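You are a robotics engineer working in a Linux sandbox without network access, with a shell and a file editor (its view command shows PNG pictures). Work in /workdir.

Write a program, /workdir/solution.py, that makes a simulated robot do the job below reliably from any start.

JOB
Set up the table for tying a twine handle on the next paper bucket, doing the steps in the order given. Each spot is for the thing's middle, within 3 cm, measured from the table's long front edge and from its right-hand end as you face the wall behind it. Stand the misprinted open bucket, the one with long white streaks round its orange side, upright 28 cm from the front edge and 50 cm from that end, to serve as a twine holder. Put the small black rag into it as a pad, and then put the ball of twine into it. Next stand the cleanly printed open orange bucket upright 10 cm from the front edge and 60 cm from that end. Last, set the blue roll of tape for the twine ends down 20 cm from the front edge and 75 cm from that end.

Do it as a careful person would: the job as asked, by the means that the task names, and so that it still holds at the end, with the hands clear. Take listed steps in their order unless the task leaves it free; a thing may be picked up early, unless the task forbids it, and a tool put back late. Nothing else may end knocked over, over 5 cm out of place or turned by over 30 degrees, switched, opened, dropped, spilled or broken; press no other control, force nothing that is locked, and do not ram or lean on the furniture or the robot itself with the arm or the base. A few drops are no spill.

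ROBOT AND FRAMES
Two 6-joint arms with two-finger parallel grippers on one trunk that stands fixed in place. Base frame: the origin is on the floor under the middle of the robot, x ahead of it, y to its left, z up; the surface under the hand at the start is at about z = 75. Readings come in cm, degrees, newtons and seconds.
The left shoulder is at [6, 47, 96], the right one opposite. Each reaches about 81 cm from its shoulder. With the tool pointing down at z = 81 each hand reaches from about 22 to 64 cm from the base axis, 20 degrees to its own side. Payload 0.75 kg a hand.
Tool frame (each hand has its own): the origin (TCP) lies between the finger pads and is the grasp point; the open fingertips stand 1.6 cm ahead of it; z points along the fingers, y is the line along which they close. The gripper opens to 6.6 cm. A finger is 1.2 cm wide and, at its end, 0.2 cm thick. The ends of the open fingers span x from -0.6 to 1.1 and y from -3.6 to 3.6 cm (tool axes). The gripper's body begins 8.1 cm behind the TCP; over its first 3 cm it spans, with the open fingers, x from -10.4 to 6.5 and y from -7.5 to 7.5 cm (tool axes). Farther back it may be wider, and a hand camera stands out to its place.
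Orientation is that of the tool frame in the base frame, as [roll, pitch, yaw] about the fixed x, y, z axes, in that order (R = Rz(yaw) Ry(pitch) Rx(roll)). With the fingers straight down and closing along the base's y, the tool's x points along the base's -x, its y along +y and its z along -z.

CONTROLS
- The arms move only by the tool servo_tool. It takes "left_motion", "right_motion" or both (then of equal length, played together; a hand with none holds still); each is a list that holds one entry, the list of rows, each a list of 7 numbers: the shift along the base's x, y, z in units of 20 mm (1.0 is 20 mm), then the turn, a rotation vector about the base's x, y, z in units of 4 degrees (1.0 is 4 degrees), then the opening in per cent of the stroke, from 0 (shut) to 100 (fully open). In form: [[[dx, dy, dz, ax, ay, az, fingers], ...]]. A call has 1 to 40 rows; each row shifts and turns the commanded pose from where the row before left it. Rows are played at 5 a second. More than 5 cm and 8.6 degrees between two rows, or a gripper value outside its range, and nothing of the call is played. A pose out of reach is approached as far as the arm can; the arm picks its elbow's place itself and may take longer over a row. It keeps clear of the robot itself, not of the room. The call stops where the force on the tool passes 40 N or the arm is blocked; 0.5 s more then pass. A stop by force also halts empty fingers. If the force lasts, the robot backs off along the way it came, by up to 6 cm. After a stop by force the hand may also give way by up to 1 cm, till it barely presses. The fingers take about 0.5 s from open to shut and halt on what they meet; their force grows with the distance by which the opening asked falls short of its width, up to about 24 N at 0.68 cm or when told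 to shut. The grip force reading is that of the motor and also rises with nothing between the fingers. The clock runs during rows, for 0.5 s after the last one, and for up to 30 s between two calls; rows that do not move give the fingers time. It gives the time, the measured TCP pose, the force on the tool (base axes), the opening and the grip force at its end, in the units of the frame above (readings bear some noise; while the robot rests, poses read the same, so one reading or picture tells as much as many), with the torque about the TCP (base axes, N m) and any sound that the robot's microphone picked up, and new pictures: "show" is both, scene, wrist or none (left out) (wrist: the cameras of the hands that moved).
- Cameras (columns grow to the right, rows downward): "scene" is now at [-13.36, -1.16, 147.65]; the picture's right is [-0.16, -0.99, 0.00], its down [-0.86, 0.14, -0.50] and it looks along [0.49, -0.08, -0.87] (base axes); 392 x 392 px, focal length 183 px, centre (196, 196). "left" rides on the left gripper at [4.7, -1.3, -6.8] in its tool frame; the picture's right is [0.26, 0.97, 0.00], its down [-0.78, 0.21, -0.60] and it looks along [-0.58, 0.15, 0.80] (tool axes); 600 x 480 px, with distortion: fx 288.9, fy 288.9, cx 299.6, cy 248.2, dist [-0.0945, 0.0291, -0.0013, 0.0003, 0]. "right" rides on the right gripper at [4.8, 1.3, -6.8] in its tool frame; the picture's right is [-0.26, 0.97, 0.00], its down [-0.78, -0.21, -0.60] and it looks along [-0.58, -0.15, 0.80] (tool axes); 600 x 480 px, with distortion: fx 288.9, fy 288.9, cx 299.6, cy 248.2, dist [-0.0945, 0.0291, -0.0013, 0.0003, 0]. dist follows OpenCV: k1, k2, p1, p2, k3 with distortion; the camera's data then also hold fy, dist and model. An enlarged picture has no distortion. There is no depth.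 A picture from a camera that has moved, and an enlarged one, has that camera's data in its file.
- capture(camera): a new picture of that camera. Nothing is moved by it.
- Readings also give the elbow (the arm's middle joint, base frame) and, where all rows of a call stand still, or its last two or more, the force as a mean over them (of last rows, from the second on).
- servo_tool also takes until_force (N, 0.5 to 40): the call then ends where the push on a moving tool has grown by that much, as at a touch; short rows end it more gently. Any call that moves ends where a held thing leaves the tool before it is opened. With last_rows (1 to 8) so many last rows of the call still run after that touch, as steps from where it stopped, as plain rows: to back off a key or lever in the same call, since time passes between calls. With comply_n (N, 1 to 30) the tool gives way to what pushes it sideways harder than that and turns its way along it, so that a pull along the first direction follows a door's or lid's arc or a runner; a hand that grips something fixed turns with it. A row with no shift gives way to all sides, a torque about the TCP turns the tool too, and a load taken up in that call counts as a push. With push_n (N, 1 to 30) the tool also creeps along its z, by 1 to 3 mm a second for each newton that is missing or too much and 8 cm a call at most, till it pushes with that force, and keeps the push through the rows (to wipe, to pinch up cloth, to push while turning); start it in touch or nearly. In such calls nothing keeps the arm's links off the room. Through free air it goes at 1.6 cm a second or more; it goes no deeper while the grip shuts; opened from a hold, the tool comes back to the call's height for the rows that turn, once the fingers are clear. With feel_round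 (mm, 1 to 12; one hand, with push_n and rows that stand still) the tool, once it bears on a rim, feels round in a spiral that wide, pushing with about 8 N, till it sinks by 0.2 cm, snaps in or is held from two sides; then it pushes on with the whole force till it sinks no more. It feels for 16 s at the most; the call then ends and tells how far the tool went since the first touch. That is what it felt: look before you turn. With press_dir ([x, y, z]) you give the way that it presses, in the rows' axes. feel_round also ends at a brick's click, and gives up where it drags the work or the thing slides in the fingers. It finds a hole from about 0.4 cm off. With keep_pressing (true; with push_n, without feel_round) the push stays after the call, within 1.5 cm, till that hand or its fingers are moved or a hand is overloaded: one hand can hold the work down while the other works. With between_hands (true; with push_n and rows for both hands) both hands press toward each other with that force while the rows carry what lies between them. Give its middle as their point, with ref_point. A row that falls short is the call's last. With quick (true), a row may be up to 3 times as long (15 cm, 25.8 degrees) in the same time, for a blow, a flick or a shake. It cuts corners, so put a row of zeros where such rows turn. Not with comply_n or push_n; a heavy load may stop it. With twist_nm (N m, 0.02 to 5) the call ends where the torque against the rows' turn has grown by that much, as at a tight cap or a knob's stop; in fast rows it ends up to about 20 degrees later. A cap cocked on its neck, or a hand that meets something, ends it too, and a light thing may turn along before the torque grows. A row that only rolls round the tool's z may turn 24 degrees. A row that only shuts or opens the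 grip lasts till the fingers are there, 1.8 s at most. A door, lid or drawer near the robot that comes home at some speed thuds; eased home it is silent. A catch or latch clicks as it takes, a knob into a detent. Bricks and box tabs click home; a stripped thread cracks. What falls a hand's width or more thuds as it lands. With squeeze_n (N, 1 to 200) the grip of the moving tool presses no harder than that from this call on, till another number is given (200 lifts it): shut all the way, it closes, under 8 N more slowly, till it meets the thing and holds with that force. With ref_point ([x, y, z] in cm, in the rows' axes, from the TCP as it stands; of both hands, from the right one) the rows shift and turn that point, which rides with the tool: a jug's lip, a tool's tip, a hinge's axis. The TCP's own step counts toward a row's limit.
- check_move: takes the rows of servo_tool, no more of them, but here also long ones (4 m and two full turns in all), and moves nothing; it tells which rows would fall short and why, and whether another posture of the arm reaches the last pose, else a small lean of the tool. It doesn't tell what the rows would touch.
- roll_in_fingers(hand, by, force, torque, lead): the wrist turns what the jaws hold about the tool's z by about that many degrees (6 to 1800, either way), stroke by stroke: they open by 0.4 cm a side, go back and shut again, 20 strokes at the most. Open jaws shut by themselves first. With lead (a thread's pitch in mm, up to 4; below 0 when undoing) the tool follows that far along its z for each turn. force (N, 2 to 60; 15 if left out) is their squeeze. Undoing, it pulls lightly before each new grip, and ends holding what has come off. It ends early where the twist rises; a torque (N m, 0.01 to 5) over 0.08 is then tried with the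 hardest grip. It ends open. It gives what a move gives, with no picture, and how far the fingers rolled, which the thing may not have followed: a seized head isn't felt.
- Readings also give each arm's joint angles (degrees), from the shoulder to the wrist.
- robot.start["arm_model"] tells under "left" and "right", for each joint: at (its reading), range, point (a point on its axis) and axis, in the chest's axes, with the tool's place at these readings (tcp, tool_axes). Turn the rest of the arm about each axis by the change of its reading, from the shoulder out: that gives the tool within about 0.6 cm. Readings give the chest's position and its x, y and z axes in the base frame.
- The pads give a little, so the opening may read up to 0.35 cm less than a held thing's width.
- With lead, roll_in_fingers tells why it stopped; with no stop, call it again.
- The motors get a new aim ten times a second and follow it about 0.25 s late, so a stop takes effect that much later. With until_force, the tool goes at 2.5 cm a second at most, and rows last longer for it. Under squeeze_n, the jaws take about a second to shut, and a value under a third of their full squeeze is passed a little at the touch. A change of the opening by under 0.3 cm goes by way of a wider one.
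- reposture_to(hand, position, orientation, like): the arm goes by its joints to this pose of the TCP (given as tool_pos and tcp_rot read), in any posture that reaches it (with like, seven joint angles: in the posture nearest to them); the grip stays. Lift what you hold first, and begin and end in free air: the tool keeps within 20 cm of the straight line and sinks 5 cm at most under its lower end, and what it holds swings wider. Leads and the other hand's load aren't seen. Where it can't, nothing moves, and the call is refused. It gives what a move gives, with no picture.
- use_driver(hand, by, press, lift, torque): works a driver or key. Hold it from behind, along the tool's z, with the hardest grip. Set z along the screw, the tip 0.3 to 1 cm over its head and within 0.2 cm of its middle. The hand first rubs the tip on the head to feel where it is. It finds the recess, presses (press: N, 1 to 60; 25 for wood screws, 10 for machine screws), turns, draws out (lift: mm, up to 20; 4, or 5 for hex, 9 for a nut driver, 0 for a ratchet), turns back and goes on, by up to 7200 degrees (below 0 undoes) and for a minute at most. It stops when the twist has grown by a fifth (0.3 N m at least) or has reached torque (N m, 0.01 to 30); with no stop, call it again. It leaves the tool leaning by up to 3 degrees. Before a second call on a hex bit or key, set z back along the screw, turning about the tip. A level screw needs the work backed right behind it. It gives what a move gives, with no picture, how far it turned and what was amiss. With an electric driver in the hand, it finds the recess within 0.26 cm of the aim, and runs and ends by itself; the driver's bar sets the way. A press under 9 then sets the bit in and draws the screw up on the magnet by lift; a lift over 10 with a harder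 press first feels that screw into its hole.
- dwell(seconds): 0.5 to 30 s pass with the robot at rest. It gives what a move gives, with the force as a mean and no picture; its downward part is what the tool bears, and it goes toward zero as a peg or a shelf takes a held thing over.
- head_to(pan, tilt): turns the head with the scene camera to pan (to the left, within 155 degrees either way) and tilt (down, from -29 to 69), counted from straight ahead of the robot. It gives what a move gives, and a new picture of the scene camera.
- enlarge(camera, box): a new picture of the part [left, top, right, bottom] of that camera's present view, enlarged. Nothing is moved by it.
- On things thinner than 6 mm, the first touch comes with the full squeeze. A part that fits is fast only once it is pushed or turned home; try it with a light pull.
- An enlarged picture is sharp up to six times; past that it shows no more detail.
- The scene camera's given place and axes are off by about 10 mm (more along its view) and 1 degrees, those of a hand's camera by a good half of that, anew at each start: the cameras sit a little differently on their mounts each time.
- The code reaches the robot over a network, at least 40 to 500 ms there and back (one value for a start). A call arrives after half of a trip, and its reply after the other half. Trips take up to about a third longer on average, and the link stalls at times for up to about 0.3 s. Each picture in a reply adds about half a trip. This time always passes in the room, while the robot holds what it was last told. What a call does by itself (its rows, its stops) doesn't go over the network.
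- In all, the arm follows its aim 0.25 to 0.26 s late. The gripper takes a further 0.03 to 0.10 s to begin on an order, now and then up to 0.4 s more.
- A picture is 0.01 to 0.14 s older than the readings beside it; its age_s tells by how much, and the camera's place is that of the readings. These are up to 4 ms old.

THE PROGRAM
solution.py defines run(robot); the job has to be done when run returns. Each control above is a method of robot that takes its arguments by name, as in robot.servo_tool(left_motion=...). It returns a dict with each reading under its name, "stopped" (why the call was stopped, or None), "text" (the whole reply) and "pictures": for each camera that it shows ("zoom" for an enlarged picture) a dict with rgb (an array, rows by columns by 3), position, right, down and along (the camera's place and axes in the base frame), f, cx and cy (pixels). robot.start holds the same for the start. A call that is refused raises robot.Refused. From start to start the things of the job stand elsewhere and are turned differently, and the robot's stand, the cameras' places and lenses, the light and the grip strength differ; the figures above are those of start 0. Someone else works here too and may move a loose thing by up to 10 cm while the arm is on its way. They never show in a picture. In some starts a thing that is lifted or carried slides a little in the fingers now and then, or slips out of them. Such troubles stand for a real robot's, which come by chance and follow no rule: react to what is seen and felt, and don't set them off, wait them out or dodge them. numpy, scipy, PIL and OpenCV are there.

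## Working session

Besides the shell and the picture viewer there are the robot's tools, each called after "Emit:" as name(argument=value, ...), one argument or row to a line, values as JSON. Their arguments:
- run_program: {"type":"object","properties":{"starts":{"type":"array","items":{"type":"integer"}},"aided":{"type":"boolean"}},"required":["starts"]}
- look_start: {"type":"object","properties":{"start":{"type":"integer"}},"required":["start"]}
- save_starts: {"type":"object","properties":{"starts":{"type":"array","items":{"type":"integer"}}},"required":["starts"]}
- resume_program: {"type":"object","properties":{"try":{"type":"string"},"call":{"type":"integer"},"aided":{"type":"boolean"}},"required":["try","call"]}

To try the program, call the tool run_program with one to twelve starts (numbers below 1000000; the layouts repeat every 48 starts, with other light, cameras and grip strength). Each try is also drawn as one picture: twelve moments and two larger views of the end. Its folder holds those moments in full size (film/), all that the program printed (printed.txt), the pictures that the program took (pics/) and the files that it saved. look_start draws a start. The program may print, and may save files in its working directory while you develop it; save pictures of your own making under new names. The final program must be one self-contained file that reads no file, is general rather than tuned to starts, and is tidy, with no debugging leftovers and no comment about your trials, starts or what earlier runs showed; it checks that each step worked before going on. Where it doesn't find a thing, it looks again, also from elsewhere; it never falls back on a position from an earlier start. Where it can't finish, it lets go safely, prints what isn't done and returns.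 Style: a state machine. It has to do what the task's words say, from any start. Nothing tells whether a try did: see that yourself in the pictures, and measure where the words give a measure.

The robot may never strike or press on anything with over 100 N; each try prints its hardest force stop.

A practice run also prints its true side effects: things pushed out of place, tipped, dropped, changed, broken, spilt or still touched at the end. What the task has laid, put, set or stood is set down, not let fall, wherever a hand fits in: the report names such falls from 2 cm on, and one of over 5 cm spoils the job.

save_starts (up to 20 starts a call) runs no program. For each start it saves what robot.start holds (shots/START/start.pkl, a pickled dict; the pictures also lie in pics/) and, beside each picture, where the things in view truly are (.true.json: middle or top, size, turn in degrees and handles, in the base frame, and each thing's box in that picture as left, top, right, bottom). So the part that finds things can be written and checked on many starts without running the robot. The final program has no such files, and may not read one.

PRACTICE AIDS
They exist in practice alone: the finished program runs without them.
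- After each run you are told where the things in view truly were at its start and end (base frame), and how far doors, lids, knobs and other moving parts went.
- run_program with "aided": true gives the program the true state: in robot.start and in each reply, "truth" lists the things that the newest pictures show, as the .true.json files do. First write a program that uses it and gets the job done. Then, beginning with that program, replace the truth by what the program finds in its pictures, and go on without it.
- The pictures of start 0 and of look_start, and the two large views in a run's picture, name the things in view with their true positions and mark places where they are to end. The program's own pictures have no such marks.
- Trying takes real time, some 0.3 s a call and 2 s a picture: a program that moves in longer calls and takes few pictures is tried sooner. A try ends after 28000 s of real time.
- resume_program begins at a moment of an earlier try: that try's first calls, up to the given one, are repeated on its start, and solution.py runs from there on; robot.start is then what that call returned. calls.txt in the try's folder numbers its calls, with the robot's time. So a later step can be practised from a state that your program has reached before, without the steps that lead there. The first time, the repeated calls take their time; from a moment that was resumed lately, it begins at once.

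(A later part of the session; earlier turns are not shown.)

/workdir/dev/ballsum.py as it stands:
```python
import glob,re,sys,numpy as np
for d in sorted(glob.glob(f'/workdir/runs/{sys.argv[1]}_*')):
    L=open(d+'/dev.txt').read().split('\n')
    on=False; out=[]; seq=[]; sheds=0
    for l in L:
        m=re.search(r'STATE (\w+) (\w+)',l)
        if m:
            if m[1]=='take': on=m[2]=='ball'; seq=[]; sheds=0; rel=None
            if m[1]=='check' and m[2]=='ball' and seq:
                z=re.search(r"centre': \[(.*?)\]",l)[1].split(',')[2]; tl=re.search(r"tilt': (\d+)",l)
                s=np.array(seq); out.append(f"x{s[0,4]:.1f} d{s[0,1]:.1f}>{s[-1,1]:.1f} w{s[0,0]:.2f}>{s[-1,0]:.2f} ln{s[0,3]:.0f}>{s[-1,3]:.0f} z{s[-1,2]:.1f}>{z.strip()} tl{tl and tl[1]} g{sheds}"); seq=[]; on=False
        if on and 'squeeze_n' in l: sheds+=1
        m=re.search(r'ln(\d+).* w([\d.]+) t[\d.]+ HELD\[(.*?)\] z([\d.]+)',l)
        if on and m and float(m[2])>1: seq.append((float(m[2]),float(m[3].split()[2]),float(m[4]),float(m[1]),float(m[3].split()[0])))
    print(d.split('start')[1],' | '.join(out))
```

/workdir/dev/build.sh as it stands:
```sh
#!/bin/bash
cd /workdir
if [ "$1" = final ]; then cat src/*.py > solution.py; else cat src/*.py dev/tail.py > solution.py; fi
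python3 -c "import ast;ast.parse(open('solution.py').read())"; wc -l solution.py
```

```bash
cd /workdir && python3 dev/ballsum.py 052; grep -n "STATE carry ball" -A32 runs/052_start5209/dev.txt | cut -c1-230; grep -n "SETBACK" -B22 -A6 runs/052_start4525/dev.txt | cut -c1-230
```

```text
4465 x0.4 d1.8>2.0 w5.92>5.81 ln16>33 z83.0>80.4 tl8 g3
4525 x0.7 d2.2>2.6 w5.54>5.56 ln15>32 z82.3>80.0 tl34 g3
4668 x0.2 d2.1>2.1 w5.59>5.59 ln16>30 z82.5>80.0 tl21 g3
4827 x-0.1 d2.3>2.6 w5.62>5.62 ln25>22 z79.5>78.6 tl0 g3 | x-0.1 d1.9>1.8 w5.63>5.63 ln9>18 z81.8>79.5 tl1 g3
4996 x0.0 d2.2>2.2 w5.67>5.66 ln17>14 z80.1>78.6 tl0 g3 | x0.2 d2.2>2.6 w5.68>5.54 ln1>22 z82.3>80.5 tl10 g3
5047 x0.0 d2.1>2.3 w5.65>5.65 ln16>14 z80.0>78.6 tl0 g3 | x0.1 d2.1>2.5 w5.80>5.62 ln17>16 z82.1>80.1 tl23 g3
5105 x0.2 d2.0>2.1 w5.72>5.70 ln17>14 z80.2>78.6 tl0 g3 | x0.3 d2.2>2.4 w5.43>5.43 ln1>21 z82.7>80.8 tl9 g3
5209 x-0.1 d1.8>1.8 w5.68>5.71 ln16>32 z82.6>79.8 tl13 g3
136:79 STATE carry ball of twine {'at': 79, 'centre': [57.7, 18.9, 81.9], 'tilt': 2}
137-80   l p[56.82 19.59 94.95] ln11 yw-15 lag[-0.28  0.17 -3.06] F[-0.3, 0.2, -9.0] w5.71 t173.5 HELD[-0.11 -0.06  1.81] z93.2 tl3  
138-81   l p[54.16  0.03 97.21] ln38 yw-30 lag[-0.19  0.23 -0.8 ] F[-13.6, 14.1, -1.8] w5.71 t177.4 HELD[ 0.01 -0.07  1.8 ] z95.8 tl24  
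139-82   look l innov[-0.15 -0.08 -0.09] [0.02 0.02 0.  ]
140-82    find misprinted bucket: False [52.8  1.5]  err[0.1 0.2] at82 z82.2 tilt0
141-83    find misprinted bucket: True [52.7  1.6]  err[-0.   0.3] at83 z82.2 tilt0
142-83 STATE put ball of twine {'at': 83, 'centre': [54.9, -1.1, 95.8], 'tilt': 24}
143-84   l p[54.02 -0.03 92.34] ln35 yw-30 lag[-0.25  0.27 -0.63] F[-13.1, 12.4, -0.4] w5.71 t180.9 HELD[-0.04  0.07  1.77] z90.9 tl21  
144-85   l p[54.   -0.06 90.24] ln33 yw-30 lag[-0.39  0.28 -0.62] F[-20.4, 20.8, -1.4] w5.71 t182.5 HELD[-0.08  0.03  1.88] z88.7 tl19  
145-86   l p[54.1  -0.05 87.82] ln32 yw-30 lag[-0.47  0.31 -0.54] F[-4.5, 3.8, 3.3] w5.71 t184.1 HELD[-0.08  0.1   1.83] z86.3 tl19  
146-87   l p[54.11 -0.07 85.52] ln31 yw-30 lag[-0.58  0.33 -0.84] F[-19.4, 17.1, 0.9] w5.71 t185.7 HELD[-0.1   0.11  1.82] z84.0 tl18  
147-88   l p[54.34 -0.18 84.08] ln32 yw-30 lag[-0.49  0.25 -0.78] F[-15.5, 14.4, 2.2] w5.71 t187.1 HELD[-0.08  0.09  1.77] z82.6 tl18  
148-88    LOWERED True [ 0.08 -0.08 -0.49]
149-89   l p[54.37 -0.18 84.1 ] ln32 yw-30 lag[-0.46  0.25 -0.98] F[-19.7, 17.8, 0.5] w5.71 t188.3 HELD[-0.05  0.08  1.78] z82.6 tl18  
150-89    before release {'at': 89, 'centre': [55.1, -1.1, 82.6], 'tilt': 18}
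151-90    MOVED rag [53.1, 4.0, 78.0] 89 [53.2, 3.9, 77.7]
152-90   l p[54.46 -0.15 84.21] ln32 yw-30 lag[-0.37  0.28 -0.87] F[-18.8, 17.1, 0.4] w6.6 t189.9  {'squeeze_n': 200} 
153-91   l p[54.41 -0.07 84.89] ln31 yw-30 lag[-0.44  0.35 -1.79] F[-12.7, 10.5, -2.1] w6.6 t191.3   
154-92   l p[54.45 -0.05 85.32] ln30 yw-30 lag[-0.47  0.44 -2.28] F[-10.0, 8.9, -4.4] w6.6 t192.4   
155-93   l p[54.55 -0.13 85.95] ln31 yw-30 lag[-0.38  0.47 -2.14] F[-11.2, 10.9, -3.9] w6.6 t193.6   
156-94   l p[54.63 -0.18 86.28] ln31 yw-30 lag[-0.31  0.42 -1.81] F[-11.9, 12.4, -3.0] w3.99 t195.2  {'squeeze_n': 200} 
157-95   l p[54.44 -0.02 92.86] ln35 yw-30 lag[-0.19  0.13 -3.56] F[23.2, -21.9, -0.2] w3.99 t197.6   
158-95 STATE check ball of twine {'at': 95, 'centre': [55.5, -1.1, 79.8], 'tilt': 13}
159-96   l p[54.2   0.12 92.45] ln35 yw-30 lag[-0.23  0.14 -1.56] F[12.2, -12.5, 3.6] w3.99 t199.7   
160-97   l p[54.3  -0.04 94.47] ln35 yw-30 lag[-0.39  0.12 -1.07] F[-16.1, 14.6, -3.8] w3.99 t201.1   
161-98   l p[49.63  8.11 94.83] ln28 yw45 lag[ 0.01 -0.03 -2.51] F[20.0, -15.0, -0.5] w3.99 t204.7   
162-99   look l innov[ 0.02 -0.02  0.  ] [0.03 0.03 0.1 ]
163-99    find misprinted bucket: True [52.8  1.5]  err[-0.   0.2] at99 z82.2 tilt0
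164-99     floor_patch (32.68000000000001, array([ 0.92, -1.72]))
165-99 STATE choose ball of twine {'at': 99, 'centre': [55.5, -1.1, 79.8], 'tilt': 13}
166-100   l p[ 26.32  35.9  111.78] ln0 yw0 lag[ 0.33 -0.1  -0.22] F[8.6, -6.4, 6.5] w3.99 t209.2   
167-101    find misprinted bucket: True [53.   1.5]  err[0.2 0.2] at101 z82.2 tilt0
168-101    find clean bucket: True [34.8 23.5]  err[-0.   0.3] at101 z82.2 tilt0
205-119   look l innov[-0.01  0.02  0.04] [-0.08  0.01  0.06]
206-119    find clean bucket: True [30.   7.5]  err[-0.2  0.6] at119 z82.2 tilt0
207-119 STATE choose clean bucket {'at': 119, 'centre': [30.2, 6.9, 82.2], 'tilt': 0}
208-120   l p[ 25.97  35.71 111.89] ln1 yw-0 lag[-0.03 -0.3  -0.12] F[2.3, -0.8, -8.3] w4.67 t215.9   
209-121    find misprinted bucket: True [48.  -2.5]  err[-0.3  0.6] at121 z82.2 tilt0
210-121    find clean bucket: True [30.   7.7]  err[-0.2  0.8] at121 z82.2 tilt0
211-121    find tape: True [57.3 30.2]  err[-0.3  0.4] at121 z76.2 tilt0
212-121 STATE reach tape {'at': 121, 'centre': [57.6, 29.8, 76.2], 'tilt': 0}
213-121    plan tape left 157 [40.1 22.4] 0.4s
214-122   l p[51.41 31.7  92.47] ln1 yw-105 lag[-0.59  0.09  0.18] F[-19.6, 5.1, -1.7] w4.67 t220.5   
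215-123   look l innov[-0.03  0.08 -0.08] [ 0.11 -0.06 -0.06]
216-123    find tape: True [57.3 30.4]  err[-0.3  0.6] at123 z76.2 tilt0
217-124   l p[52.28 31.68 83.9 ] ln2 yw-105 lag[-0.17 -0.    0.6 ] F[4.3, -1.6, 4.9] w4.67 t223.0   
218-125   look l innov[-0.01 -0.02 -0.02] [-0.02  0.08  0.07]
219-125    find tape: True [57.3 30.4]  err[-0.3  0.6] at123 z76.2 tilt0
220-125 STATE take tape {'at': 123, 'centre': [57.6, 29.8, 76.2], 'tilt': 0}
221-126   l p[52.35 31.64 81.09] ln2 yw-105 lag[-0.28  0.01  0.58] F[3.1, -1.7, 5.3] w4.67 t225.1   
222-127   l p[52.59 31.6  79.34] ln2 yw-105 lag[-0.31 -0.    0.52] F[-1.4, 0.3, 5.4] w4.67 t226.6   
223-128   l p[52.74 31.7  77.86] ln2 yw-105 lag[-0.3   0.09  0.47] F[-1.9, 1.0, 4.7] w4.67 t228.1   
224-128    LOWERED True [ 0.01  0.08 -0.04]
225-129   l p[52.77 31.66 77.35] ln2 yw-105 lag[-0.29  0.14  0.53] F[-1.0, 1.2, 5.0] w4.67 t229.1   
226-130   l p[52.77 31.62 77.32] ln2 yw-105 lag[-0.29  0.09  0.5 ] F[1.8, -0.9, 5.7] w0.0 t230.5  {'squeeze_n': 200} 
227:130 SETBACK the fingers missed the tape
228-130 STATE recover tape {'at': 123, 'centre': [57.6, 29.8, 76.2], 'tilt': 0}
229-130    before release {'at': 123, 'centre': [57.6, 29.8, 76.2], 'tilt': 0}
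230-131   l p[52.74 31.65 77.21] ln2 yw-105 lag[-0.32  0.12  0.39] F[-5.6, 2.2, 4.2] w4.59 t232.1  {'squeeze_n': 200} 
231-132   l p[51.76 31.91 86.71] ln3 yw-105 lag[-0.86  0.2  -1.81] F[-2.4, -0.2, -8.3] w4.59 t234.7   
232-133    MOVED masking tape [57.6, 29.8, 76.2] 123 [58.5, 21.8, 76.2]
233-133   l p[52.82 31.59 89.31] ln2 yw-105 lag[-0.66  0.05 -1.  ] F[-10.3, 2.8, -6.1] w4.59 t235.9   
```

```bash
cd /workdir && nproc && (for s in 1 2 3 4; do python3 dev/mc.py 10$s 200 2:2 2:2 2:3 2:4 > /tmp/mc$s.txt 2>&1 & done; wait); cat /tmp/mc[1-4].txt | wc -l; cat /tmp/mc[1-4].txt | grep -c direct;  cat /tmp/mc[1-4].txt | grep -c relay; cat /tmp/mc[1-4].txt | grep -E "FAIL|CLEAR|Error"
```

```text
2
39
9
29
2:2 ball  L4 [-5. -2.] [46.  6.] l 0.1 CLEAR clean[-3. 11.] 32s
```

```bash
cd /workdir && dev/build.sh final && awk 'length>130' solution.py | wc -l && (python3 -m pyflakes solution.py 2>&1 | head; grep -n -i -E "truth|debug|open\(|pickle|start [0-9]|trial" solution.py); cp solution.py dev/solution_final_candidate2.py; cat src/c_find.py
```

```text
1707 solution.py
0
python3.13: No module named pyflakes
# ---------------------------------------------------------------- finding things

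RIM_Z, RIM_R, FOOT_R, FLOOR_Z = TABLE_Z + 14.4, 8.7, 6.9, TABLE_Z + 0.6
BALL_R = 3.7
TAPE_R, CORE_R, TAPE_Z = 5.6, 3.8, TABLE_Z + 2.5
RAG_Z = TABLE_Z + 1.3
FRONT_STRIP = 0.9                            # bare wood between the front edge and the cloth
CELL = 0.2                                   # grid step of the searches


def wall_radius(z):
    return FOOT_R + (RIM_R - 0.25 - FOOT_R) * (z - TABLE_Z) / (RIM_Z - TABLE_Z)


class Colours:
    """What each pixel of a view looks like, judged against the colour of the cloth."""

    def __init__(self, view, cloth):
        self.view = view
        red, green, blue = np.moveaxis(np.log((view.smooth + 4) / (cloth + 4)).astype(np.float32), -1, 0)
        self.light, self.warm, self.lilac = (red + green + blue) / 3, red - blue, (red + blue) / 2 - green
        self.twine = ramp(self.warm, 0.27, 0.42) * ramp(self.warm, 1.3, 1.0) * ramp(self.lilac, -0.03, -0.08)
        self.white = ramp(abs(self.warm - 0.12), 0.35, 0.25) * ramp(self.lilac, -0.025, -0.055) * ramp(self.light, -1.1, -0.8)
        self.blue = ramp(self.warm, -0.25, -0.5)
        self.orange = ramp(red - green, 0.35, 0.6)
        self.pale = green - red
        self.clear = np.ones_like(red)

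    def hide(self, *bodies):
        """Marks as unseen what lies behind the convex hull of each set of points."""
        for points in bodies:
            ahead = (points - self.view.C) @ self.view.R[2] > 0.3
            if ahead.sum() > 2:
                hull = cv2.convexHull(self.view.project(points[ahead]).round().astype(np.int32))
                cv2.fillConvexPoly(self.clear, hull, 0)
        return self

    def behind(self, bodies):
        other = copy.copy(self)
        other.clear = self.clear.copy()
        return other.hide(*bodies)

    def flat(self, image, grid):
        """The image on a grid of points, zero where it is unseen, and where it is seen."""
        steep = unit(self.view.C - grid)[..., 2] > 0.4
        seen = ((self.view.sample(self.clear, grid) > 0.99) & steep).astype(np.float32)
        return self.view.sample(image, grid) * (seen if image.ndim == 2 else seen[..., None]), seen


def within(points, area):
    """Which points lie over an area ((x0, y0), (x1, y1))."""
    return np.all((points[..., :2] >= area[0]) & (points[..., :2] <= area[1]), -1)


def grid_round(area, margin, z, step=CELL):
    """Grid over an area and a margin round it, and which of its points lie in the area."""
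    low, high = np.array(area, float)
    grid = table_grid(*zip(low - margin, high + margin), step, z)
    return grid, within(grid, area)


def ring_mean(values, seen, inner, outer, least, harmonic=0):
    """Mean of the seen values in a ring round each cell; fades where under `least` of it is seen."""
    axis = np.arange(-int(outer / CELL) - 1, int(outer / CELL) + 2) * CELL
    offset = axis[:, None] + 1j * axis
    kernel = ramp(abs(offset), inner - CELL / 2, inner + CELL / 2) * ramp(abs(offset), outer + CELL / 2, outer - CELL / 2)
    kernel /= kernel.sum()

    def total(image, weights):
        return cv2.filter2D(image.astype(np.float32), -1, weights.astype(np.float32), borderType=cv2.BORDER_CONSTANT)

    turned = kernel * np.exp(1j * harmonic * np.angle(offset))
    result = total(values.real, turned.real) + (total(values.imag, turned.imag) if harmonic else 0)
    return result / np.maximum(total(seen, kernel), least)


def peaks(score, grid, least, apart):
    """Places of the best scores, best first."""
    found, score = [], score.copy()
    while score.max() > least and len(found) < 4:
        found.append(grid.reshape(-1, 3)[score.argmax(), :2])
        score[norm(grid[..., :2] - found[-1]) < apart] = 0
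    return found


def find_buckets(colours, area):
    """Upright open buckets: an edge all along a rim's circle, white inside it."""
    grid, allowed = grid_round(area, RIM_R + 1, RIM_Z - 0.15)
    image, seen = colours.flat(np.dstack([colours.light, 1.5 * colours.warm, 3 * colours.lilac]), grid)
    slopes = np.gradient(blur(image, 0.7), axis=(0, 1))
    edge = ((slopes[0] + 1j * slopes[1]) ** 2).sum(-1)
    sure = cv2.erode(seen, np.ones((5, 5), np.uint8))
    rim = ring_mean(edge / (abs(edge) + 0.05 ** 2) * sure, sure, RIM_R - 0.15, RIM_R + 0.15, 0.28, harmonic=2)
    white = ring_mean(*colours.flat(colours.white, grid), RIM_R - 1.3, RIM_R - 0.2, 0.25)
    beyond = ring_mean(*colours.flat(colours.white, grid), RIM_R + 0.4, RIM_R + 1, 0.25)
    return peaks(rim * np.clip(white - 0.5 * beyond, 0, 1) * allowed, grid, 0.35, 2 * RIM_R - 3)


def find_tapes(colours, area):
    """Rolls of tape lying flat: a blue ring round a hole."""
    grid, allowed = grid_round(area, TAPE_R + 1, TAPE_Z)
    blue, seen = colours.flat(colours.blue, grid)
    score = ring_mean(blue, seen, CORE_R + 0.35, TAPE_R - 0.1, 0.45) - ring_mean(blue, seen, CORE_R - 0.8, CORE_R + 0.25, 0.2)
    return peaks(score * allowed, grid, 0.55, 2 * TAPE_R)


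def ball_score(colours, grid):
    """How well a disc of twine with none round it fits a ball at each point of the grid."""
    ray = grid - colours.view.C
    across = unit(np.cross(ray, colours.view.R[0]))
    upward = np.cross(unit(ray), across)
    outline = BALL_R / np.sqrt(1 - np.minimum((BALL_R / norm(ray)[..., None]) ** 2, 0.5))

    def share(image, sizes):
        samples = [colours.flat(image, grid + outline * (x * across + y * upward))
                   for size in sizes for x, y, _ in ring(size, 0, 20)]
        found, seen = np.mean(samples, 0)
        return found / np.maximum(seen, 0.5)

    return share(colours.twine, (0.5, 0.78, 0.9)) + share(1 - colours.twine, (1.03, 1.2)) - 1


def find_balls(colours, area, z=TABLE_Z + BALL_R + 0.1):
    grid, allowed = grid_round(area, 1, z, step=1.0)
    found = []
    for rough in peaks(ball_score(colours, grid) * allowed, grid, 0.45, 2 * BALL_R):
        fine, _ = grid_round((rough, rough), 1.5, z, step=0.1)
        found += peaks(blur(ball_score(colours, fine), 1), fine, 0.7, 2 * BALL_R)
    return found


def find_rags(colours, area, table):
    """Black patches with a sharp outline, as (middle, long axis, (length, width), seen whole)."""
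    grid, allowed = grid_round(area, 9, RAG_Z)
    light, seen = colours.flat(colours.light, grid)
    seen = (seen > 0) & within(grid, table)
    if not seen.any():
        return []
    black = (seen & (light < np.percentile(light[seen], 60) - 0.7)).astype(np.uint8)
    black = cv2.morphologyEx(black, cv2.MORPH_OPEN, cv2.getStructuringElement(cv2.MORPH_ELLIPSE, (11, 11)))
    count, labels = cv2.connectedComponents(black)
    found = []
    for patch in (labels == i for i in range(1, count)):
        away = cv2.distanceTransform((~patch).astype(np.uint8), cv2.DIST_L2, 3) * CELL
        border = (away > 0.3) & (away < 0.8)
        points = grid[patch][:, :2]
        if not 30 < len(points) * CELL ** 2 < 220 or not allowed[patch].any() or seen[border].mean() < 0.5:
            continue
        depth = np.median(light[border & seen]) - np.median(light[patch])
        if depth > 0.55:
            spread, axes = np.linalg.eigh(np.cov(points.T))
            found.append((depth, points.mean(0), at_height(axes[:, 1], 0), np.sqrt(12 * spread[::-1]), seen[border].mean() > 0.9))
    return [patch[1:] for patch in sorted(found, key=lambda patch: -patch[0])]


def streakiness(colours, place):
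    """How far thin, long, pale bands run round a bucket's side towards the camera; None if too little shows."""
    angles = bearing(colours.view.C[:2] - place) + np.arange(-55, 56)
    z = np.arange(TABLE_Z + 2, RIM_Z - 1, 0.1)[:, None, None]
    wall = at_height(place, 0) + heading(angles) * wall_radius(z) + z * UP
    pale, seen = colours.flat(colours.pale, wall)
    facing = (unit(colours.view.C - wall) * (heading(angles) - 0.11 * UP)).sum(-1).min(0) > 0.05
    usable = facing & (seen.min(0) > 0)
    if usable.mean() < 0.6:
        return None
    thin = grey_dilation(white_tophat(pale, (31, 1), mode="nearest"), (3, 1)) * usable
    streak = ramp(grey_opening(thin, (1, 33), mode="constant"), 0.06, 0.18)[15:-8, usable]
    return np.mean([half.max(0).mean() for half in np.array_split(streak, 2)])


def find_corner(colours):
    """Where the table's front edge meets its right-hand end; None unless both show clearly."""
    grid = table_grid((5, 70), (-85, 0), CELL)
    image, seen = colours.flat(np.dstack([colours.light, colours.warm, colours.lilac]), grid)
    light, warm, lilac = np.moveaxis(image, -1, 0)
    cloth = seen * (abs(warm) < 0.3) * (lilac > -0.04) * (light > -0.8)
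    corner = []
    for axis in (0, 1):
        level, sure, covered = (np.moveaxis(a, axis, 0) for a in (light, seen, cloth))
        lines = covered.sum(0) * CELL > 8
        level, sure, covered = level[:, lines], sure[:, lines], covered[:, lines]
        both = sure[4:] * sure[:-4]
        rise = (ramp(level[4:] - level[:-4], 0.1, 0.8) * both).sum(1) / np.maximum(both.sum(1), 8 / CELL)
        share = covered.sum(1) / np.maximum(sure.sum(1), 8 / CELL)
        begins = int(np.argmax(blur(share[:, None], 3) > 0.3))
        near = np.arange(max(begins - int(7 / CELL), 0), min(begins + int(4 / CELL), len(rise)))
        if rise[near].max() < 0.3:
            return None
        corner.append(grid[0, 0, axis] + CELL * (near[blur(rise[:, None], 1)[near].argmax()] + 2))
    return np.array(corner) - (FRONT_STRIP, 0)


def find_stack(colours, area):
    """A stack of buckets upside down: orange higher up than one bucket, with rims and twine below."""
    grid, _ = grid_round(area, 0, 0, step=0.7)
    ray = unit(at_height(grid - colours.view.C, 0))
    across = np.cross(UP, ray)

    def share(image, heights, angles, radius):
        samples = [colours.flat(image, grid + radius * (y * across - x * ray) + z * UP)
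                   for z in heights for x, y, _ in heading(np.array(angles))]
        found, seen = np.mean(samples, 0)
        return found / np.maximum(seen, 0.5)

    front, solid = (-70, -35, 0, 35, 70), ramp(colours.warm, 0.15, 0.3)
    score = (share(colours.orange, (RIM_Z + 1, RIM_Z + 4, RIM_Z + 7), front, 7.5)
             * share(solid, (TABLE_Z + 1, TABLE_Z + 5, TABLE_Z + 9), front, RIM_R)
             * (1 - share(solid, (TABLE_Z,), front, RIM_R + 3)))
    return peaks(blur(score, 1), grid, 0.3, 3 * RIM_R)


def find_heap(colours, area):
    """Places where loose twine lies thick."""
    grid, _ = grid_round(area, 0, TABLE_Z + 1.5, step=0.5)
    twine, _ = colours.flat(colours.twine, grid)
    return grid[::6, ::6][blur(twine, 3)[::6, ::6] > 0.4][:, :2]


def rim_share(colours, middle):
    """Share of a rim round that point, where it shows ahead of the fingers, that is white with none outside it."""
    uv = colours.view.project(middle + np.stack([ring(RIM_R + out, 0, 720) for out in (1, 0, *np.arange(-1, 0.7, 0.2))]))
    shows = colours.view.inside(uv) & (uv[..., 1] < colours.view.centre[1]) & (lookup(colours.clear, uv) > 0.99)
    white, seen = lookup(colours.white, uv) * shows, shows[0] & shows[1]
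    return (white[1:].max(0) * (1 - white[0]))[seen].sum() / max(seen.sum(), 12)


def floor_patch(colours, image, place, z, least):
    """Where the image is set inside a bucket at that height, counted from its middle.

    Empty if that makes up under the least share of what shows; None if little shows.
    """
    grid, _ = grid_round((place, place), FOOT_R, z)
    floor = norm(grid[..., :2] - place) < FOOT_R - 0.7
    ray = colours.view.C - grid
    at_rim = grid + ray * (RIM_Z - z) / ray[..., 2:]
    values, seen = colours.flat(image, grid)
    shows = floor & (seen > 0) & (norm(at_rim[..., :2] - place) < RIM_R - 0.6)
    if shows.sum() < 0.5 * floor.sum():
        return None
    return grid[shows & (values > 0.5) & (values[shows].mean() > least)][:, :2] - place
```

Emit:
run_program(
  starts=[6032,6081,6130,6180,6229,6278,6327,6376,6425,6474],
  aided=false,
)

```text
start 6032: the program ran to its end; ended at 280 s after 172 calls; force stops 0; side effects: none; picture: runs/053_start6032/film.png
truly, at the start (base frame, cm): misprinted bucket middle [27.9, -7.5, 82.2], turned 84.0 degrees; work table middle [51.4, 61.4, 37.5], turned -90.0 degrees; rag middle [55.3, -33.0, 76.3], its own corners [[53.6, -28.6, 76.4], [56.0, -38.3, 76.4], [55.5, -37.6, 75.3], [53.1, -28.0, 75.3]], 33% lying open; ball of twine middle [46.7, 9.9, 78.6], turned -157.0 degrees; blank bucket middle [28.2, 13.1, 82.2], turned 87.0 degrees; masking tape middle [50.3, 26.4, 76.2], turned -173.0 degrees; twine length middle [40.1, -48.4, 77.5]; twine length middle [37.9, -47.1, 77.1]; twine length middle [40.1, -46.5, 77.0]; twine length middle [40.8, -42.8, 77.3]; twine length middle [40.8, -45.3, 76.9]; twine length middle [41.1, -42.4, 77.2]; twine length middle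 [34.7, -47.0, 77.1]; twine length middle [39.0, -45.4, 76.7]; twine length middle [43.9, -46.5, 76.8]; twine length middle [39.0, -43.0, 76.8]
truly, at the end (base frame, cm): misprinted bucket middle [43.5, -9.3, 82.2], turned 84.0 degrees; work table middle [51.4, 61.4, 37.5], turned -90.0 degrees; rag middle [45.6, -9.2, 77.0], its own corners [[40.3, -8.8, 77.0], [49.7, -12.1, 77.7], [50.3, -8.9, 77.3], [41.6, -9.0, 76.1]], 36% lying open; ball of twine middle [45.9, -6.6, 80.7], turned -161.0 degrees; blank bucket middle [25.9, 2.0, 82.2], turned 87.0 degrees; masking tape middle [35.9, 16.0, 76.2], turned -115.0 degrees; finished bucket middle [31.9, 47.9, 96.1], turned 60.0 degrees; finished bucket middle [31.9, 47.9, 95.2], turned 50.0 degrees; finished bucket middle [31.9, 47.9, 94.3], turned 70.0 degrees; finished bucket middle [32.0, 47.9, 93.5], turned 40.0 degrees; finished bucket middle [32.0, 47.9, 92.6], turned 80.0 degrees; finished bucket middle [32.0, 47.9, 91.7], turned 60.0 degrees; finished bucket middle [32.0, 47.9, 90.8], turned 30.0 degrees; finished bucket middle [32.0, 47.9, 90.0], turned 70.0 degrees; finished bucket middle [32.0, 47.9, 89.1], turned 50.0 degrees; finished bucket middle [32.0, 47.9, 88.2], turned 90.0 degrees
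The misprinted bucket stands 0.1 cm from its spot.
The rag is in the holder.
The ball of twine is in the holder.
The clean bucket stands 0.4 cm from its spot.
The tape stands 0.6 cm from its spot.
The table is set up.

start 6081: the program ran to its end; ended at 295 s after 169 calls; force stops 0; side effects: none; picture: runs/053_start6081/film.png
truly, at the start (base frame, cm): misprinted bucket middle [29.0, -7.0, 82.2], turned -90.0 degrees; work table middle [56.4, 61.4, 37.5], turned -90.0 degrees; rag middle [60.3, -33.0, 76.3], its own corners [[58.6, -28.6, 76.4], [61.0, -38.3, 76.4], [60.5, -37.6, 75.3], [58.1, -28.0, 75.3]], 33% lying open; ball of twine middle [53.3, 8.1, 78.6], turned 72.0 degrees; blank bucket middle [31.5, 13.2, 82.2], turned -20.0 degrees; masking tape middle [55.6, 22.4, 76.2], turned 114.0 degrees; finished bucket middle [37.0, 47.9, 96.1], turned 60.0 degrees; finished bucket middle [37.0, 47.9, 95.2], turned 50.0 degrees; finished bucket middle [37.0, 47.9, 94.3], turned 70.0 degrees; finished bucket middle [37.0, 47.9, 93.5], turned 40.0 degrees; finished bucket middle [37.0, 47.9, 92.6], turned 80.0 degrees; finished bucket middle [37.0, 47.9, 91.7], turned 60.0 degrees; finished bucket middle [37.0, 47.9, 90.8], turned 30.0 degrees; twine length middle [35.1, -21.6, 75.1]; finished bucket middle [37.0, 47.9, 90.0], turned 70.0 degrees; finished bucket middle [37.0, 47.9, 89.1], turned 50.0 degrees
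truly, at the end (base frame, cm): misprinted bucket middle [48.3, -8.5, 82.2], turned -89.0 degrees; work table middle [56.4, 61.4, 37.5], turned -90.0 degrees; rag middle [49.5, -7.1, 77.1], its own corners [[45.1, -9.7, 77.2], [54.7, -7.1, 76.9], [54.0, -4.9, 76.5], [45.5, -9.4, 76.1]], 35% lying open; ball of twine middle [51.5, -10.3, 80.1], turned 85.0 degrees; blank bucket middle [30.2, 2.0, 82.2], turned -19.0 degrees; masking tape middle [40.6, 16.6, 76.2], turned 83.0 degrees; finished bucket middle [37.0, 47.9, 96.1], turned 60.0 degrees; finished bucket middle [37.0, 47.9, 95.2], turned 50.0 degrees; finished bucket middle [37.0, 47.9, 94.3], turned 70.0 degrees; finished bucket middle [37.0, 47.9, 93.5], turned 40.0 degrees; finished bucket middle [37.0, 47.9, 92.6], turned 80.0 degrees; finished bucket middle [37.0, 47.9, 91.7], turned 60.0 degrees; finished bucket middle [37.0, 47.9, 90.8], turned 30.0 degrees; finished bucket middle [37.0, 47.9, 90.0], turned 70.0 degrees; finished bucket middle [37.0, 47.9, 89.1], turned 50.0 degrees; finished bucket middle [37.0, 47.9, 88.2], turned 90.0 degrees
The misprinted bucket stands 0.3 cm from its spot.
The rag is in the holder.
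The ball of twine is in the holder.
The clean bucket stands 0.3 cm from its spot.
The tape stands 0.3 cm from its spot.
The table is set up.

start 6130: the program ran to its end; ended at 253 s after 147 calls; force stops 0; side effects: none; picture: runs/053_start6130/film.png
truly, at the start (base frame, cm): misprinted bucket middle [25.6, 3.0, 82.2], turned -90.0 degrees; work table middle [51.4, 71.4, 37.5], turned -90.0 degrees; rag middle [55.3, -23.0, 76.3], its own corners [[53.6, -18.6, 76.4], [56.0, -28.3, 76.4], [55.5, -27.6, 75.3], [53.1, -18.0, 75.3]], 33% lying open; ball of twine middle [47.7, 18.4, 78.6], turned -158.0 degrees; blank bucket middle [29.5, 23.9, 82.2], turned 83.0 degrees; masking tape middle [50.2, 32.6, 76.2], turned -146.0 degrees; twine length middle [40.1, -38.4, 77.5]; twine length middle [37.9, -37.1, 77.1]; twine length middle [38.0, -41.6, 75.8]; twine length middle [40.1, -36.5, 77.0]; twine length middle [37.5, -41.3, 75.7]; twine length middle [34.7, -37.0, 77.1]; twine length middle [43.9, -36.5, 76.8]; twine length middle [40.8, -35.3, 76.9]; twine length middle [43.7, -36.3, 76.7]; twine length middle [34.0, -37.6, 76.5]
truly, at the end (base frame, cm): misprinted bucket middle [44.3, 1.3, 82.2], turned -106.0 degrees; work table middle [51.4, 71.4, 37.5], turned -90.0 degrees; rag middle [45.1, 3.1, 77.3], its own corners [[43.8, -1.7, 76.7], [48.9, 6.4, 78.5], [47.4, 6.2, 76.4], [43.8, 1.0, 76.1]], 35% lying open; ball of twine middle [48.0, 0.6, 80.2], turned -114.0 degrees; blank bucket middle [26.5, 11.9, 82.2], turned 85.0 degrees; masking tape middle [36.2, 27.1, 76.2], turned -150.0 degrees; finished bucket middle [32.0, 57.9, 96.1], turned 60.0 degrees; finished bucket middle [32.0, 57.9, 95.2], turned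 50.0 degrees; finished bucket middle [32.0, 57.9, 94.3], turned 70.0 degrees; finished bucket middle [32.0, 57.9, 93.5], turned 40.0 degrees; finished bucket middle [32.0, 57.9, 92.6], turned 80.0 degrees; finished bucket middle [32.0, 57.9, 91.7], turned 60.0 degrees; finished bucket middle [32.0, 57.9, 90.8], turned 30.0 degrees; finished bucket middle [32.0, 57.9, 90.0], turned 70.0 degrees; finished bucket middle [32.0, 57.9, 89.1], turned 50.0 degrees; twine length middle [32.6, -35.1, 77.1]
The misprinted bucket stands 0.6 cm from its spot.
The rag is in the holder.
The ball of twine is in the holder.
The clean bucket is 5 cm from where it was seen.
The clean bucket stands 0.1 cm from its spot.
The tape stands 0.3 cm from its spot.
The table is set up.

start 6180: the program ran to its end; ended at 321 s after 170 calls; force stops 0; side effects: none; picture: runs/053_start6180/film.png
truly, at the start (base frame, cm): misprinted bucket middle [29.0, -2.0, 82.2], turned -90.0 degrees; work table middle [56.4, 66.4, 37.5], turned -90.0 degrees; rag middle [60.3, -28.0, 76.3], its own corners [[58.6, -23.7, 76.4], [61.0, -33.3, 76.4], [60.5, -32.7, 75.3], [58.1, -23.0, 75.3]], 33% lying open; ball of twine middle [51.6, 12.7, 78.6], turned -161.0 degrees; blank bucket middle [33.1, 18.6, 82.2], turned 89.0 degrees; masking tape middle [53.6, 28.8, 76.2], turned -106.0 degrees; finished bucket middle [37.0, 52.9, 96.1], turned 60.0 degrees; finished bucket middle [37.0, 52.9, 95.2], turned 50.0 degrees; finished bucket middle [37.0, 52.9, 94.3], turned 70.0 degrees; finished bucket middle [37.0, 52.9, 93.5], turned 40.0 degrees; finished bucket middle [37.0, 52.9, 92.6], turned 80.0 degrees; finished bucket middle [37.0, 52.9, 91.7], turned 60.0 degrees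; finished bucket middle [37.0, 52.9, 90.8], turned 30.0 degrees; finished bucket middle [37.0, 52.9, 90.0], turned 70.0 degrees; finished bucket middle [37.0, 52.9, 89.1], turned 50.0 degrees; finished bucket middle [37.0, 52.9, 88.2], turned 90.0 degrees
truly, at the end (base frame, cm): misprinted bucket middle [48.3, -3.3, 82.2], turned -108.0 degrees; work table middle [56.4, 66.4, 37.5], turned -90.0 degrees; ball of twine middle [51.3, -1.1, 80.7], turned -118.0 degrees; blank bucket middle [30.4, 6.9, 82.2], turned 90.0 degrees; masking tape middle [40.8, 21.7, 76.2], turned -155.0 degrees; finished bucket middle [37.0, 52.9, 96.1], turned 60.0 degrees; finished bucket middle [37.0, 52.9, 95.2], turned 50.0 degrees; finished bucket middle [37.0, 52.9, 94.3], turned 70.0 degrees; finished bucket middle [37.0, 52.9, 93.5], turned 40.0 degrees; finished bucket middle [37.0, 52.9, 92.6], turned 80.0 degrees; finished bucket middle [37.0, 52.9, 91.7], turned 60.0 degrees; finished bucket middle [37.0, 52.9, 90.8], turned 30.0 degrees; finished bucket middle [37.0, 52.9, 90.0], turned 70.0 degrees; finished bucket middle [37.0, 52.9, 89.1], turned 50.0 degrees; finished bucket middle [37.0, 52.9, 88.2], turned 90.0 degrees; finished bucket middle [37.0, 52.9, 87.4], turned 70.0 degrees
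The misprinted bucket stands 0.3 cm from its spot.
The rag is in the holder.
The ball of twine is 7 cm from where it was seen.
The ball of twine is in the holder.
The clean bucket stands 0.3 cm from its spot.
The tape stands 0.6 cm from its spot.
The table is set up.

start 6229: the program ran to its end; ended at 234 s after 138 calls; force stops 0; side effects: none; picture: runs/053_start6229/film.png
truly, at the start (base frame, cm): misprinted bucket middle [29.0, -2.0, 82.2], turned -90.0 degrees; work table middle [56.4, 66.4, 37.5], turned -90.0 degrees; rag middle [60.3, -28.0, 76.3], its own corners [[58.6, -23.7, 76.4], [61.0, -33.3, 76.4], [60.5, -32.7, 75.3], [58.1, -23.0, 75.3]], 33% lying open; ball of twine middle [53.3, 13.3, 78.6], turned 99.0 degrees; blank bucket middle [35.2, 18.6, 82.2], turned -84.0 degrees; masking tape middle [53.8, 27.7, 76.2], turned 16.0 degrees; twine length middle [35.1, -16.6, 75.1]; twine length middle [34.3, -25.1, 77.3]; twine length middle [33.2, -24.3, 76.7]; twine length middle [38.3, -21.6, 76.8]; twine length middle [33.3, -24.5, 76.6]; twine length middle [33.4, -24.6, 76.5]; twine length middle [38.3, -19.2, 75.8]; twine length middle [33.3, -24.6, 76.4]; twine length middle [28.7, -23.0, 75.1]; twine length middle [38.9, -19.4, 75.8]
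truly, at the end (base frame, cm): misprinted bucket middle [48.1, -3.4, 82.2], turned -109.0 degrees; work table middle [56.4, 66.4, 37.5], turned -90.0 degrees; rag middle [49.2, -2.1, 77.2], its own corners [[45.3, -5.1, 77.0], [54.5, -1.4, 77.1], [53.3, 0.8, 76.4], [45.2, -4.4, 76.1]], 35% lying open; ball of twine middle [49.4, -6.8, 79.9], turned 46.0 degrees; blank bucket middle [30.3, 7.1, 82.2], turned -85.0 degrees; masking tape middle [41.0, 22.1, 76.2], turned 7.0 degrees; finished bucket middle [37.0, 52.9, 96.1], turned 60.0 degrees; finished bucket middle [37.0, 52.9, 95.2], turned 50.0 degrees; finished bucket middle [37.0, 52.9, 94.3], turned 70.0 degrees; finished bucket middle [37.0, 52.9, 93.5], turned 40.0 degrees; finished bucket middle [37.0, 52.9, 92.6], turned 80.0 degrees; finished bucket middle [37.0, 52.9, 91.7], turned 60.0 degrees; finished bucket middle [37.0, 52.9, 90.8], turned 30.0 degrees; finished bucket middle [37.0, 52.9, 90.0], turned 70.0 degrees; finished bucket middle [37.0, 52.9, 89.1], turned 50.0 degrees; finished bucket middle [37.0, 52.9, 88.2], turned 90.0 degrees
The misprinted bucket stands 0.3 cm from its spot.
The rag is in the holder.
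The ball of twine is in the holder.
The clean bucket stands 0.3 cm from its spot.
The tape stands 0.8 cm from its spot.
The table is set up.

start 6278: the program ran to its end; ended at 345 s after 206 calls; force stops 0; side effects: ball of twine was let fall 2 cm into its place; picture: runs/053_start6278/film.png
truly, at the start (base frame, cm): misprinted bucket middle [37.2, -3.2, 82.2], turned -171.0 degrees; work table middle [61.4, 66.4, 37.5], turned -90.0 degrees; rag middle [65.3, -28.0, 76.3], its own corners [[63.6, -23.7, 76.4], [66.0, -33.3, 76.4], [65.5, -32.7, 75.3], [63.1, -23.0, 75.3]], 33% lying open; ball of twine middle [55.3, 12.5, 78.6], turned -82.0 degrees; blank bucket middle [38.4, 17.6, 82.2], turned -175.0 degrees; masking tape middle [58.3, 29.3, 76.2], turned 144.0 degrees; twine length middle [40.1, -16.6, 75.1]; twine length middle [33.7, -23.0, 75.1]; twine length middle [38.2, -24.3, 76.7]; twine length middle [39.3, -25.1, 77.3]; twine length middle [38.3, -24.5, 76.6]; twine length middle [38.4, -24.6, 76.5]; twine length middle [38.3, -24.6, 76.4]; twine length middle [43.3, -21.6, 76.8]; twine length middle [43.3, -19.2, 75.8]; twine length middle [43.9, -19.4, 75.8]
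truly, at the end (base frame, cm): misprinted bucket middle [53.0, -3.2, 82.2], turned 166.0 degrees; work table middle [61.4, 66.4, 37.5], turned -90.0 degrees; rag middle [54.2, -1.1, 76.8], its own corners [[49.5, -1.1, 77.3], [59.1, -4.0, 77.3], [58.5, 0.7, 76.1], [50.4, -1.7, 76.1]], 38% lying open; ball of twine middle [55.2, -0.2, 80.6], turned -35.0 degrees; blank bucket middle [35.0, 7.0, 82.2], turned -175.0 degrees; masking tape middle [45.8, 21.8, 76.2], turned 129.0 degrees; finished bucket middle [42.0, 52.9, 96.1], turned 60.0 degrees; finished bucket middle [42.0, 52.9, 95.2], turned 50.0 degrees; finished bucket middle [42.0, 52.9, 94.3], turned 70.0 degrees; finished bucket middle [42.0, 52.9, 93.5], turned 40.0 degrees; finished bucket middle [42.0, 52.9, 92.6], turned 80.0 degrees; finished bucket middle [42.0, 52.9, 91.7], turned 60.0 degrees; finished bucket middle [42.0, 52.9, 90.8], turned 30.0 degrees; finished bucket middle [42.0, 52.9, 90.0], turned 70.0 degrees; finished bucket middle [42.0, 52.9, 89.1], turned 50.0 degrees; finished bucket middle [42.0, 52.9, 88.2], turned 90.0 degrees
The misprinted bucket stands 0.3 cm from its spot.
The rag is in the holder.
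The misprinted bucket is no longer on its spot.
The misprinted bucket stands 0.4 cm from its spot.
The ball of twine is in the holder.
The clean bucket stands 0.3 cm from its spot.
The tape stands 0.6 cm from its spot.
The table is set up.

start 6327: the program ran to its end; ended at 315 s after 172 calls; force stops 0; side effects: none; picture: runs/053_start6327/film.png
truly, at the start (base frame, cm): misprinted bucket middle [34.0, -7.0, 82.2], turned -90.0 degrees; work table middle [61.4, 61.4, 37.5], turned -90.0 degrees; rag middle [65.3, -33.0, 76.3], its own corners [[63.6, -28.7, 76.4], [66.0, -38.3, 76.4], [65.5, -37.7, 75.3], [63.1, -28.0, 75.3]], 33% lying open; ball of twine middle [57.0, 9.0, 78.6], turned -90.0 degrees; blank bucket middle [34.4, 12.8, 82.2], turned 2.0 degrees; masking tape middle [60.3, 19.7, 76.2], turned -88.0 degrees; twine length middle [40.1, -21.6, 75.1]; twine length middle [33.7, -28.0, 75.1]; twine length middle [38.2, -29.3, 76.7]; twine length middle [38.3, -29.5, 76.6]; twine length middle [39.3, -30.1, 77.3]; twine length middle [38.4, -29.6, 76.5]; twine length middle [38.3, -29.6, 76.4]; twine length middle [43.3, -24.2, 75.8]; twine length middle [43.3, -26.6, 76.8]; twine length middle [43.9, -24.4, 75.8]
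truly, at the end (base frame, cm): misprinted bucket middle [52.3, -8.3, 82.2], turned -108.0 degrees; work table middle [61.4, 61.4, 37.5], turned -90.0 degrees; rag middle [54.1, -8.2, 77.0], its own corners [[49.0, -9.1, 77.0], [59.0, -9.8, 78.0], [58.9, -6.3, 77.3], [50.1, -9.2, 76.1]], 37% lying open; ball of twine middle [54.0, -4.9, 80.4], turned -41.0 degrees; blank bucket middle [34.4, 1.7, 82.2], turned 5.0 degrees; masking tape middle [44.9, 16.8, 76.2], turned -106.0 degrees; finished bucket middle [42.0, 47.9, 96.1], turned 60.0 degrees; finished bucket middle [42.0, 47.9, 95.2], turned 50.0 degrees; finished bucket middle [42.0, 47.9, 94.3], turned 70.0 degrees; finished bucket middle [42.0, 47.9, 93.5], turned 40.0 degrees; finished bucket middle [42.0, 47.9, 92.6], turned 80.0 degrees; finished bucket middle [42.0, 47.9, 91.7], turned 60.0 degrees; finished bucket middle [42.0, 47.9, 90.8], turned 30.0 degrees; finished bucket middle [42.0, 47.9, 90.0], turned 70.0 degrees; finished bucket middle [42.0, 47.9, 89.1], turned 50.0 degrees; finished bucket middle [42.0, 47.9, 88.2], turned 90.0 degrees
The misprinted bucket stands 0.6 cm from its spot.
The rag is in the holder.
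The ball of twine is in the holder.
The clean bucket is 9 cm from where it was seen.
The clean bucket stands 0.1 cm from its spot.
The tape stands 0.6 cm from its spot.
The table is set up.

start 6376: the program ran to its end; ended at 237 s after 139 calls; force stops 0; side effects: ball of twine was let fall 2 cm into its place; picture: runs/053_start6376/film.png
truly, at the start (base frame, cm): misprinted bucket middle [29.0, 3.0, 82.2], turned -90.0 degrees; work table middle [56.4, 71.4, 37.5], turned -90.0 degrees; rag middle [60.3, -23.0, 76.3], its own corners [[58.6, -18.6, 76.4], [61.0, -28.3, 76.4], [60.5, -27.6, 75.3], [58.1, -18.0, 75.3]], 33% lying open; ball of twine middle [53.6, 17.5, 78.6], turned -132.0 degrees; blank bucket middle [31.5, 23.2, 82.2], turned -20.0 degrees; masking tape middle [56.6, 33.7, 76.2], turned 72.0 degrees; twine length middle [35.1, -11.6, 75.1]; finished bucket middle [37.0, 57.9, 96.1], turned 60.0 degrees; finished bucket middle [37.0, 57.9, 95.2], turned 50.0 degrees; finished bucket middle [37.0, 57.9, 94.3], turned 70.0 degrees; twine length middle [38.3, -16.6, 76.8]; twine length middle [38.3, -14.2, 75.8]; twine length middle [33.2, -19.3, 76.7]; twine length middle [34.3, -20.1, 77.3]; twine length middle [38.9, -14.4, 75.8]; finished bucket middle [37.0, 57.9, 93.5], turned 40.0 degrees
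truly, at the end (base frame, cm): misprinted bucket middle [49.4, 1.3, 82.2], turned -89.0 degrees; work table middle [56.4, 71.4, 37.5], turned -90.0 degrees; rag middle [50.8, 3.8, 77.4], its own corners [[49.1, -0.9, 76.5], [54.3, 5.8, 79.8], [52.4, 7.3, 76.6], [49.4, 0.4, 76.0]], 33% lying open; ball of twine middle [52.2, -1.0, 80.1], turned -120.0 degrees; blank bucket middle [30.6, 11.9, 82.2], turned -21.0 degrees; masking tape middle [40.6, 26.8, 76.2], turned 73.0 degrees; finished bucket middle [37.0, 57.9, 96.1], turned 60.0 degrees; finished bucket middle [37.0, 57.9, 95.2], turned 50.0 degrees; finished bucket middle [37.0, 57.9, 94.3], turned 70.0 degrees; finished bucket middle [37.0, 57.9, 93.5], turned 40.0 degrees; finished bucket middle [37.0, 57.9, 92.6], turned 80.0 degrees; finished bucket middle [37.0, 57.9, 91.7], turned 60.0 degrees; finished bucket middle [37.0, 57.9, 90.8], turned 30.0 degrees; finished bucket middle [37.0, 57.9, 90.0], turned 70.0 degrees; finished bucket middle [37.0, 57.9, 89.1], turned 50.0 degrees; twine length middle [37.6, -35.1, 77.1]
The misprinted bucket stands 0.5 cm from its spot.
The rag is in the holder.
The ball of twine is in the holder.
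The clean bucket stands 0.1 cm from its spot.
The tape stands 0.2 cm from its spot.
The table is set up.

start 6425: the program ran to its end; ended at 324 s after 175 calls; force stops 0; side effects: none; picture: runs/053_start6425/film.png
truly, at the start (base frame, cm): misprinted bucket middle [29.0, -2.0, 82.2], turned -90.0 degrees; work table middle [56.4, 66.4, 37.5], turned -90.0 degrees; rag middle [60.3, -28.0, 76.3], its own corners [[58.6, -23.6, 76.4], [61.0, -33.3, 76.4], [60.5, -32.6, 75.3], [58.1, -23.0, 75.3]], 33% lying open; ball of twine middle [49.4, 14.1, 78.6], turned 47.0 degrees; blank bucket middle [30.3, 20.2, 82.2], turned 58.0 degrees; masking tape middle [53.4, 29.5, 76.2], turned -109.0 degrees; twine length middle [35.1, -16.6, 75.1]; twine length middle [38.3, -19.2, 75.8]; twine length middle [38.3, -21.6, 76.8]; twine length middle [38.9, -19.4, 75.8]; twine length middle [42.0, -17.2, 76.1]; twine length middle [33.2, -24.3, 76.7]; twine length middle [34.3, -25.1, 77.3]; twine length middle [42.4, -17.3, 76.0]; twine length middle [33.4, -24.5, 76.6]; twine length middle [33.4, -24.6, 76.5]
truly, at the end (base frame, cm): misprinted bucket middle [48.4, -2.7, 82.2], turned -107.0 degrees; work table middle [56.4, 66.4, 37.5], turned -90.0 degrees; rag middle [49.1, -2.5, 76.9], its own corners [[44.8, -5.1, 76.8], [54.6, -2.4, 76.8], [52.7, 2.0, 76.1], [44.5, -3.5, 76.1]], 43% lying open; ball of twine middle [49.6, 0.8, 80.5], turned 91.0 degrees; blank bucket middle [30.1, 7.1, 82.2], turned 58.0 degrees; masking tape middle [40.6, 21.4, 76.2], turned -42.0 degrees; finished bucket middle [37.0, 52.9, 96.1], turned 60.0 degrees; finished bucket middle [37.0, 52.9, 95.2], turned 50.0 degrees; finished bucket middle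 [37.0, 52.9, 94.3], turned 70.0 degrees; finished bucket middle [37.0, 52.9, 93.5], turned 40.0 degrees; finished bucket middle [37.0, 52.9, 92.6], turned 80.0 degrees; finished bucket middle [37.0, 52.9, 91.7], turned 60.0 degrees; finished bucket middle [37.0, 52.9, 90.8], turned 30.0 degrees; finished bucket middle [37.0, 52.9, 90.0], turned 70.0 degrees; finished bucket middle [37.0, 52.9, 89.1], turned 50.0 degrees; finished bucket middle [37.0, 52.9, 88.2], turned 90.0 degrees
The misprinted bucket stands 0.4 cm from its spot.
The rag is in the holder.
The ball of twine is 7 cm from where it was seen.
The ball of twine is 2 cm from where it was seen.
The ball of twine is in the holder.
The clean bucket stands 0.3 cm from its spot.
The tape stands 0.6 cm from its spot.
The table is set up.

start 6474: the program ran to its end; ended at 326 s after 175 calls; force stops 0; side effects: none; picture: runs/053_start6474/film.png
truly, at the start (base frame, cm): misprinted bucket middle [30.3, -3.1, 82.2], turned -2.0 degrees; work table middle [56.4, 66.4, 37.5], turned -90.0 degrees; rag middle [60.3, -28.0, 76.3], its own corners [[58.6, -23.7, 76.4], [61.0, -33.3, 76.4], [60.5, -32.7, 75.3], [58.1, -23.0, 75.3]], 33% lying open; ball of twine middle [52.1, 13.6, 78.6], turned 22.0 degrees; blank bucket middle [29.1, 16.9, 82.2], turned 91.0 degrees; masking tape middle [51.8, 28.9, 76.2], turned -22.0 degrees; finished bucket middle [37.0, 52.9, 96.1], turned 60.0 degrees; finished bucket middle [37.0, 52.9, 95.2], turned 50.0 degrees; finished bucket middle [37.0, 52.9, 94.3], turned 70.0 degrees; finished bucket middle [37.0, 52.9, 93.5], turned 40.0 degrees; finished bucket middle [37.0, 52.9, 92.6], turned 80.0 degrees; finished bucket middle [37.0,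 52.9, 91.7], turned 60.0 degrees; finished bucket middle [37.0, 52.9, 90.8], turned 30.0 degrees; finished bucket middle [37.0, 52.9, 90.0], turned 70.0 degrees; finished bucket middle [37.0, 52.9, 89.1], turned 50.0 degrees; finished bucket middle [37.0, 52.9, 88.2], turned 90.0 degrees
truly, at the end (base frame, cm): misprinted bucket middle [48.3, -3.4, 82.2], turned -24.0 degrees; work table middle [56.4, 66.4, 37.5], turned -90.0 degrees; rag middle [49.5, -2.4, 76.9], its own corners [[45.3, -5.3, 76.9], [54.7, -2.0, 77.8], [52.0, 2.2, 76.6], [46.5, -4.2, 76.1]], 41% lying open; ball of twine middle [49.5, 0.0, 80.4], turned -59.0 degrees; blank bucket middle [30.3, 7.1, 82.2], turned 90.0 degrees; masking tape middle [40.9, 22.1, 76.2], turned -45.0 degrees; finished bucket middle [37.0, 52.9, 96.1], turned 60.0 degrees; finished bucket middle [37.0, 52.9, 95.2], turned 50.0 degrees; finished bucket middle [37.0, 52.9, 94.3], turned 70.0 degrees; finished bucket middle [37.0, 52.9, 93.5], turned 40.0 degrees; finished bucket middle [37.0, 52.9, 92.6], turned 80.0 degrees; finished bucket middle [37.0, 52.9, 91.7], turned 60.0 degrees; finished bucket middle [37.0, 52.9, 90.8], turned 30.0 degrees; finished bucket middle [37.0, 52.9, 90.0], turned 70.0 degrees; finished bucket middle [37.0, 52.9, 89.1], turned 50.0 degrees; finished bucket middle [37.0, 52.9, 88.2], turned 90.0 degrees
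The misprinted bucket stands 0.4 cm from its spot.
The rag is in the holder.
The ball of twine is 7 cm from where it was seen.
The ball of twine is 2 cm from where it was seen.
The ball of twine is in the holder.
The clean bucket stands 0.3 cm from its spot.
The tape stands 0.4 cm from its spot.
The table is set up.
```

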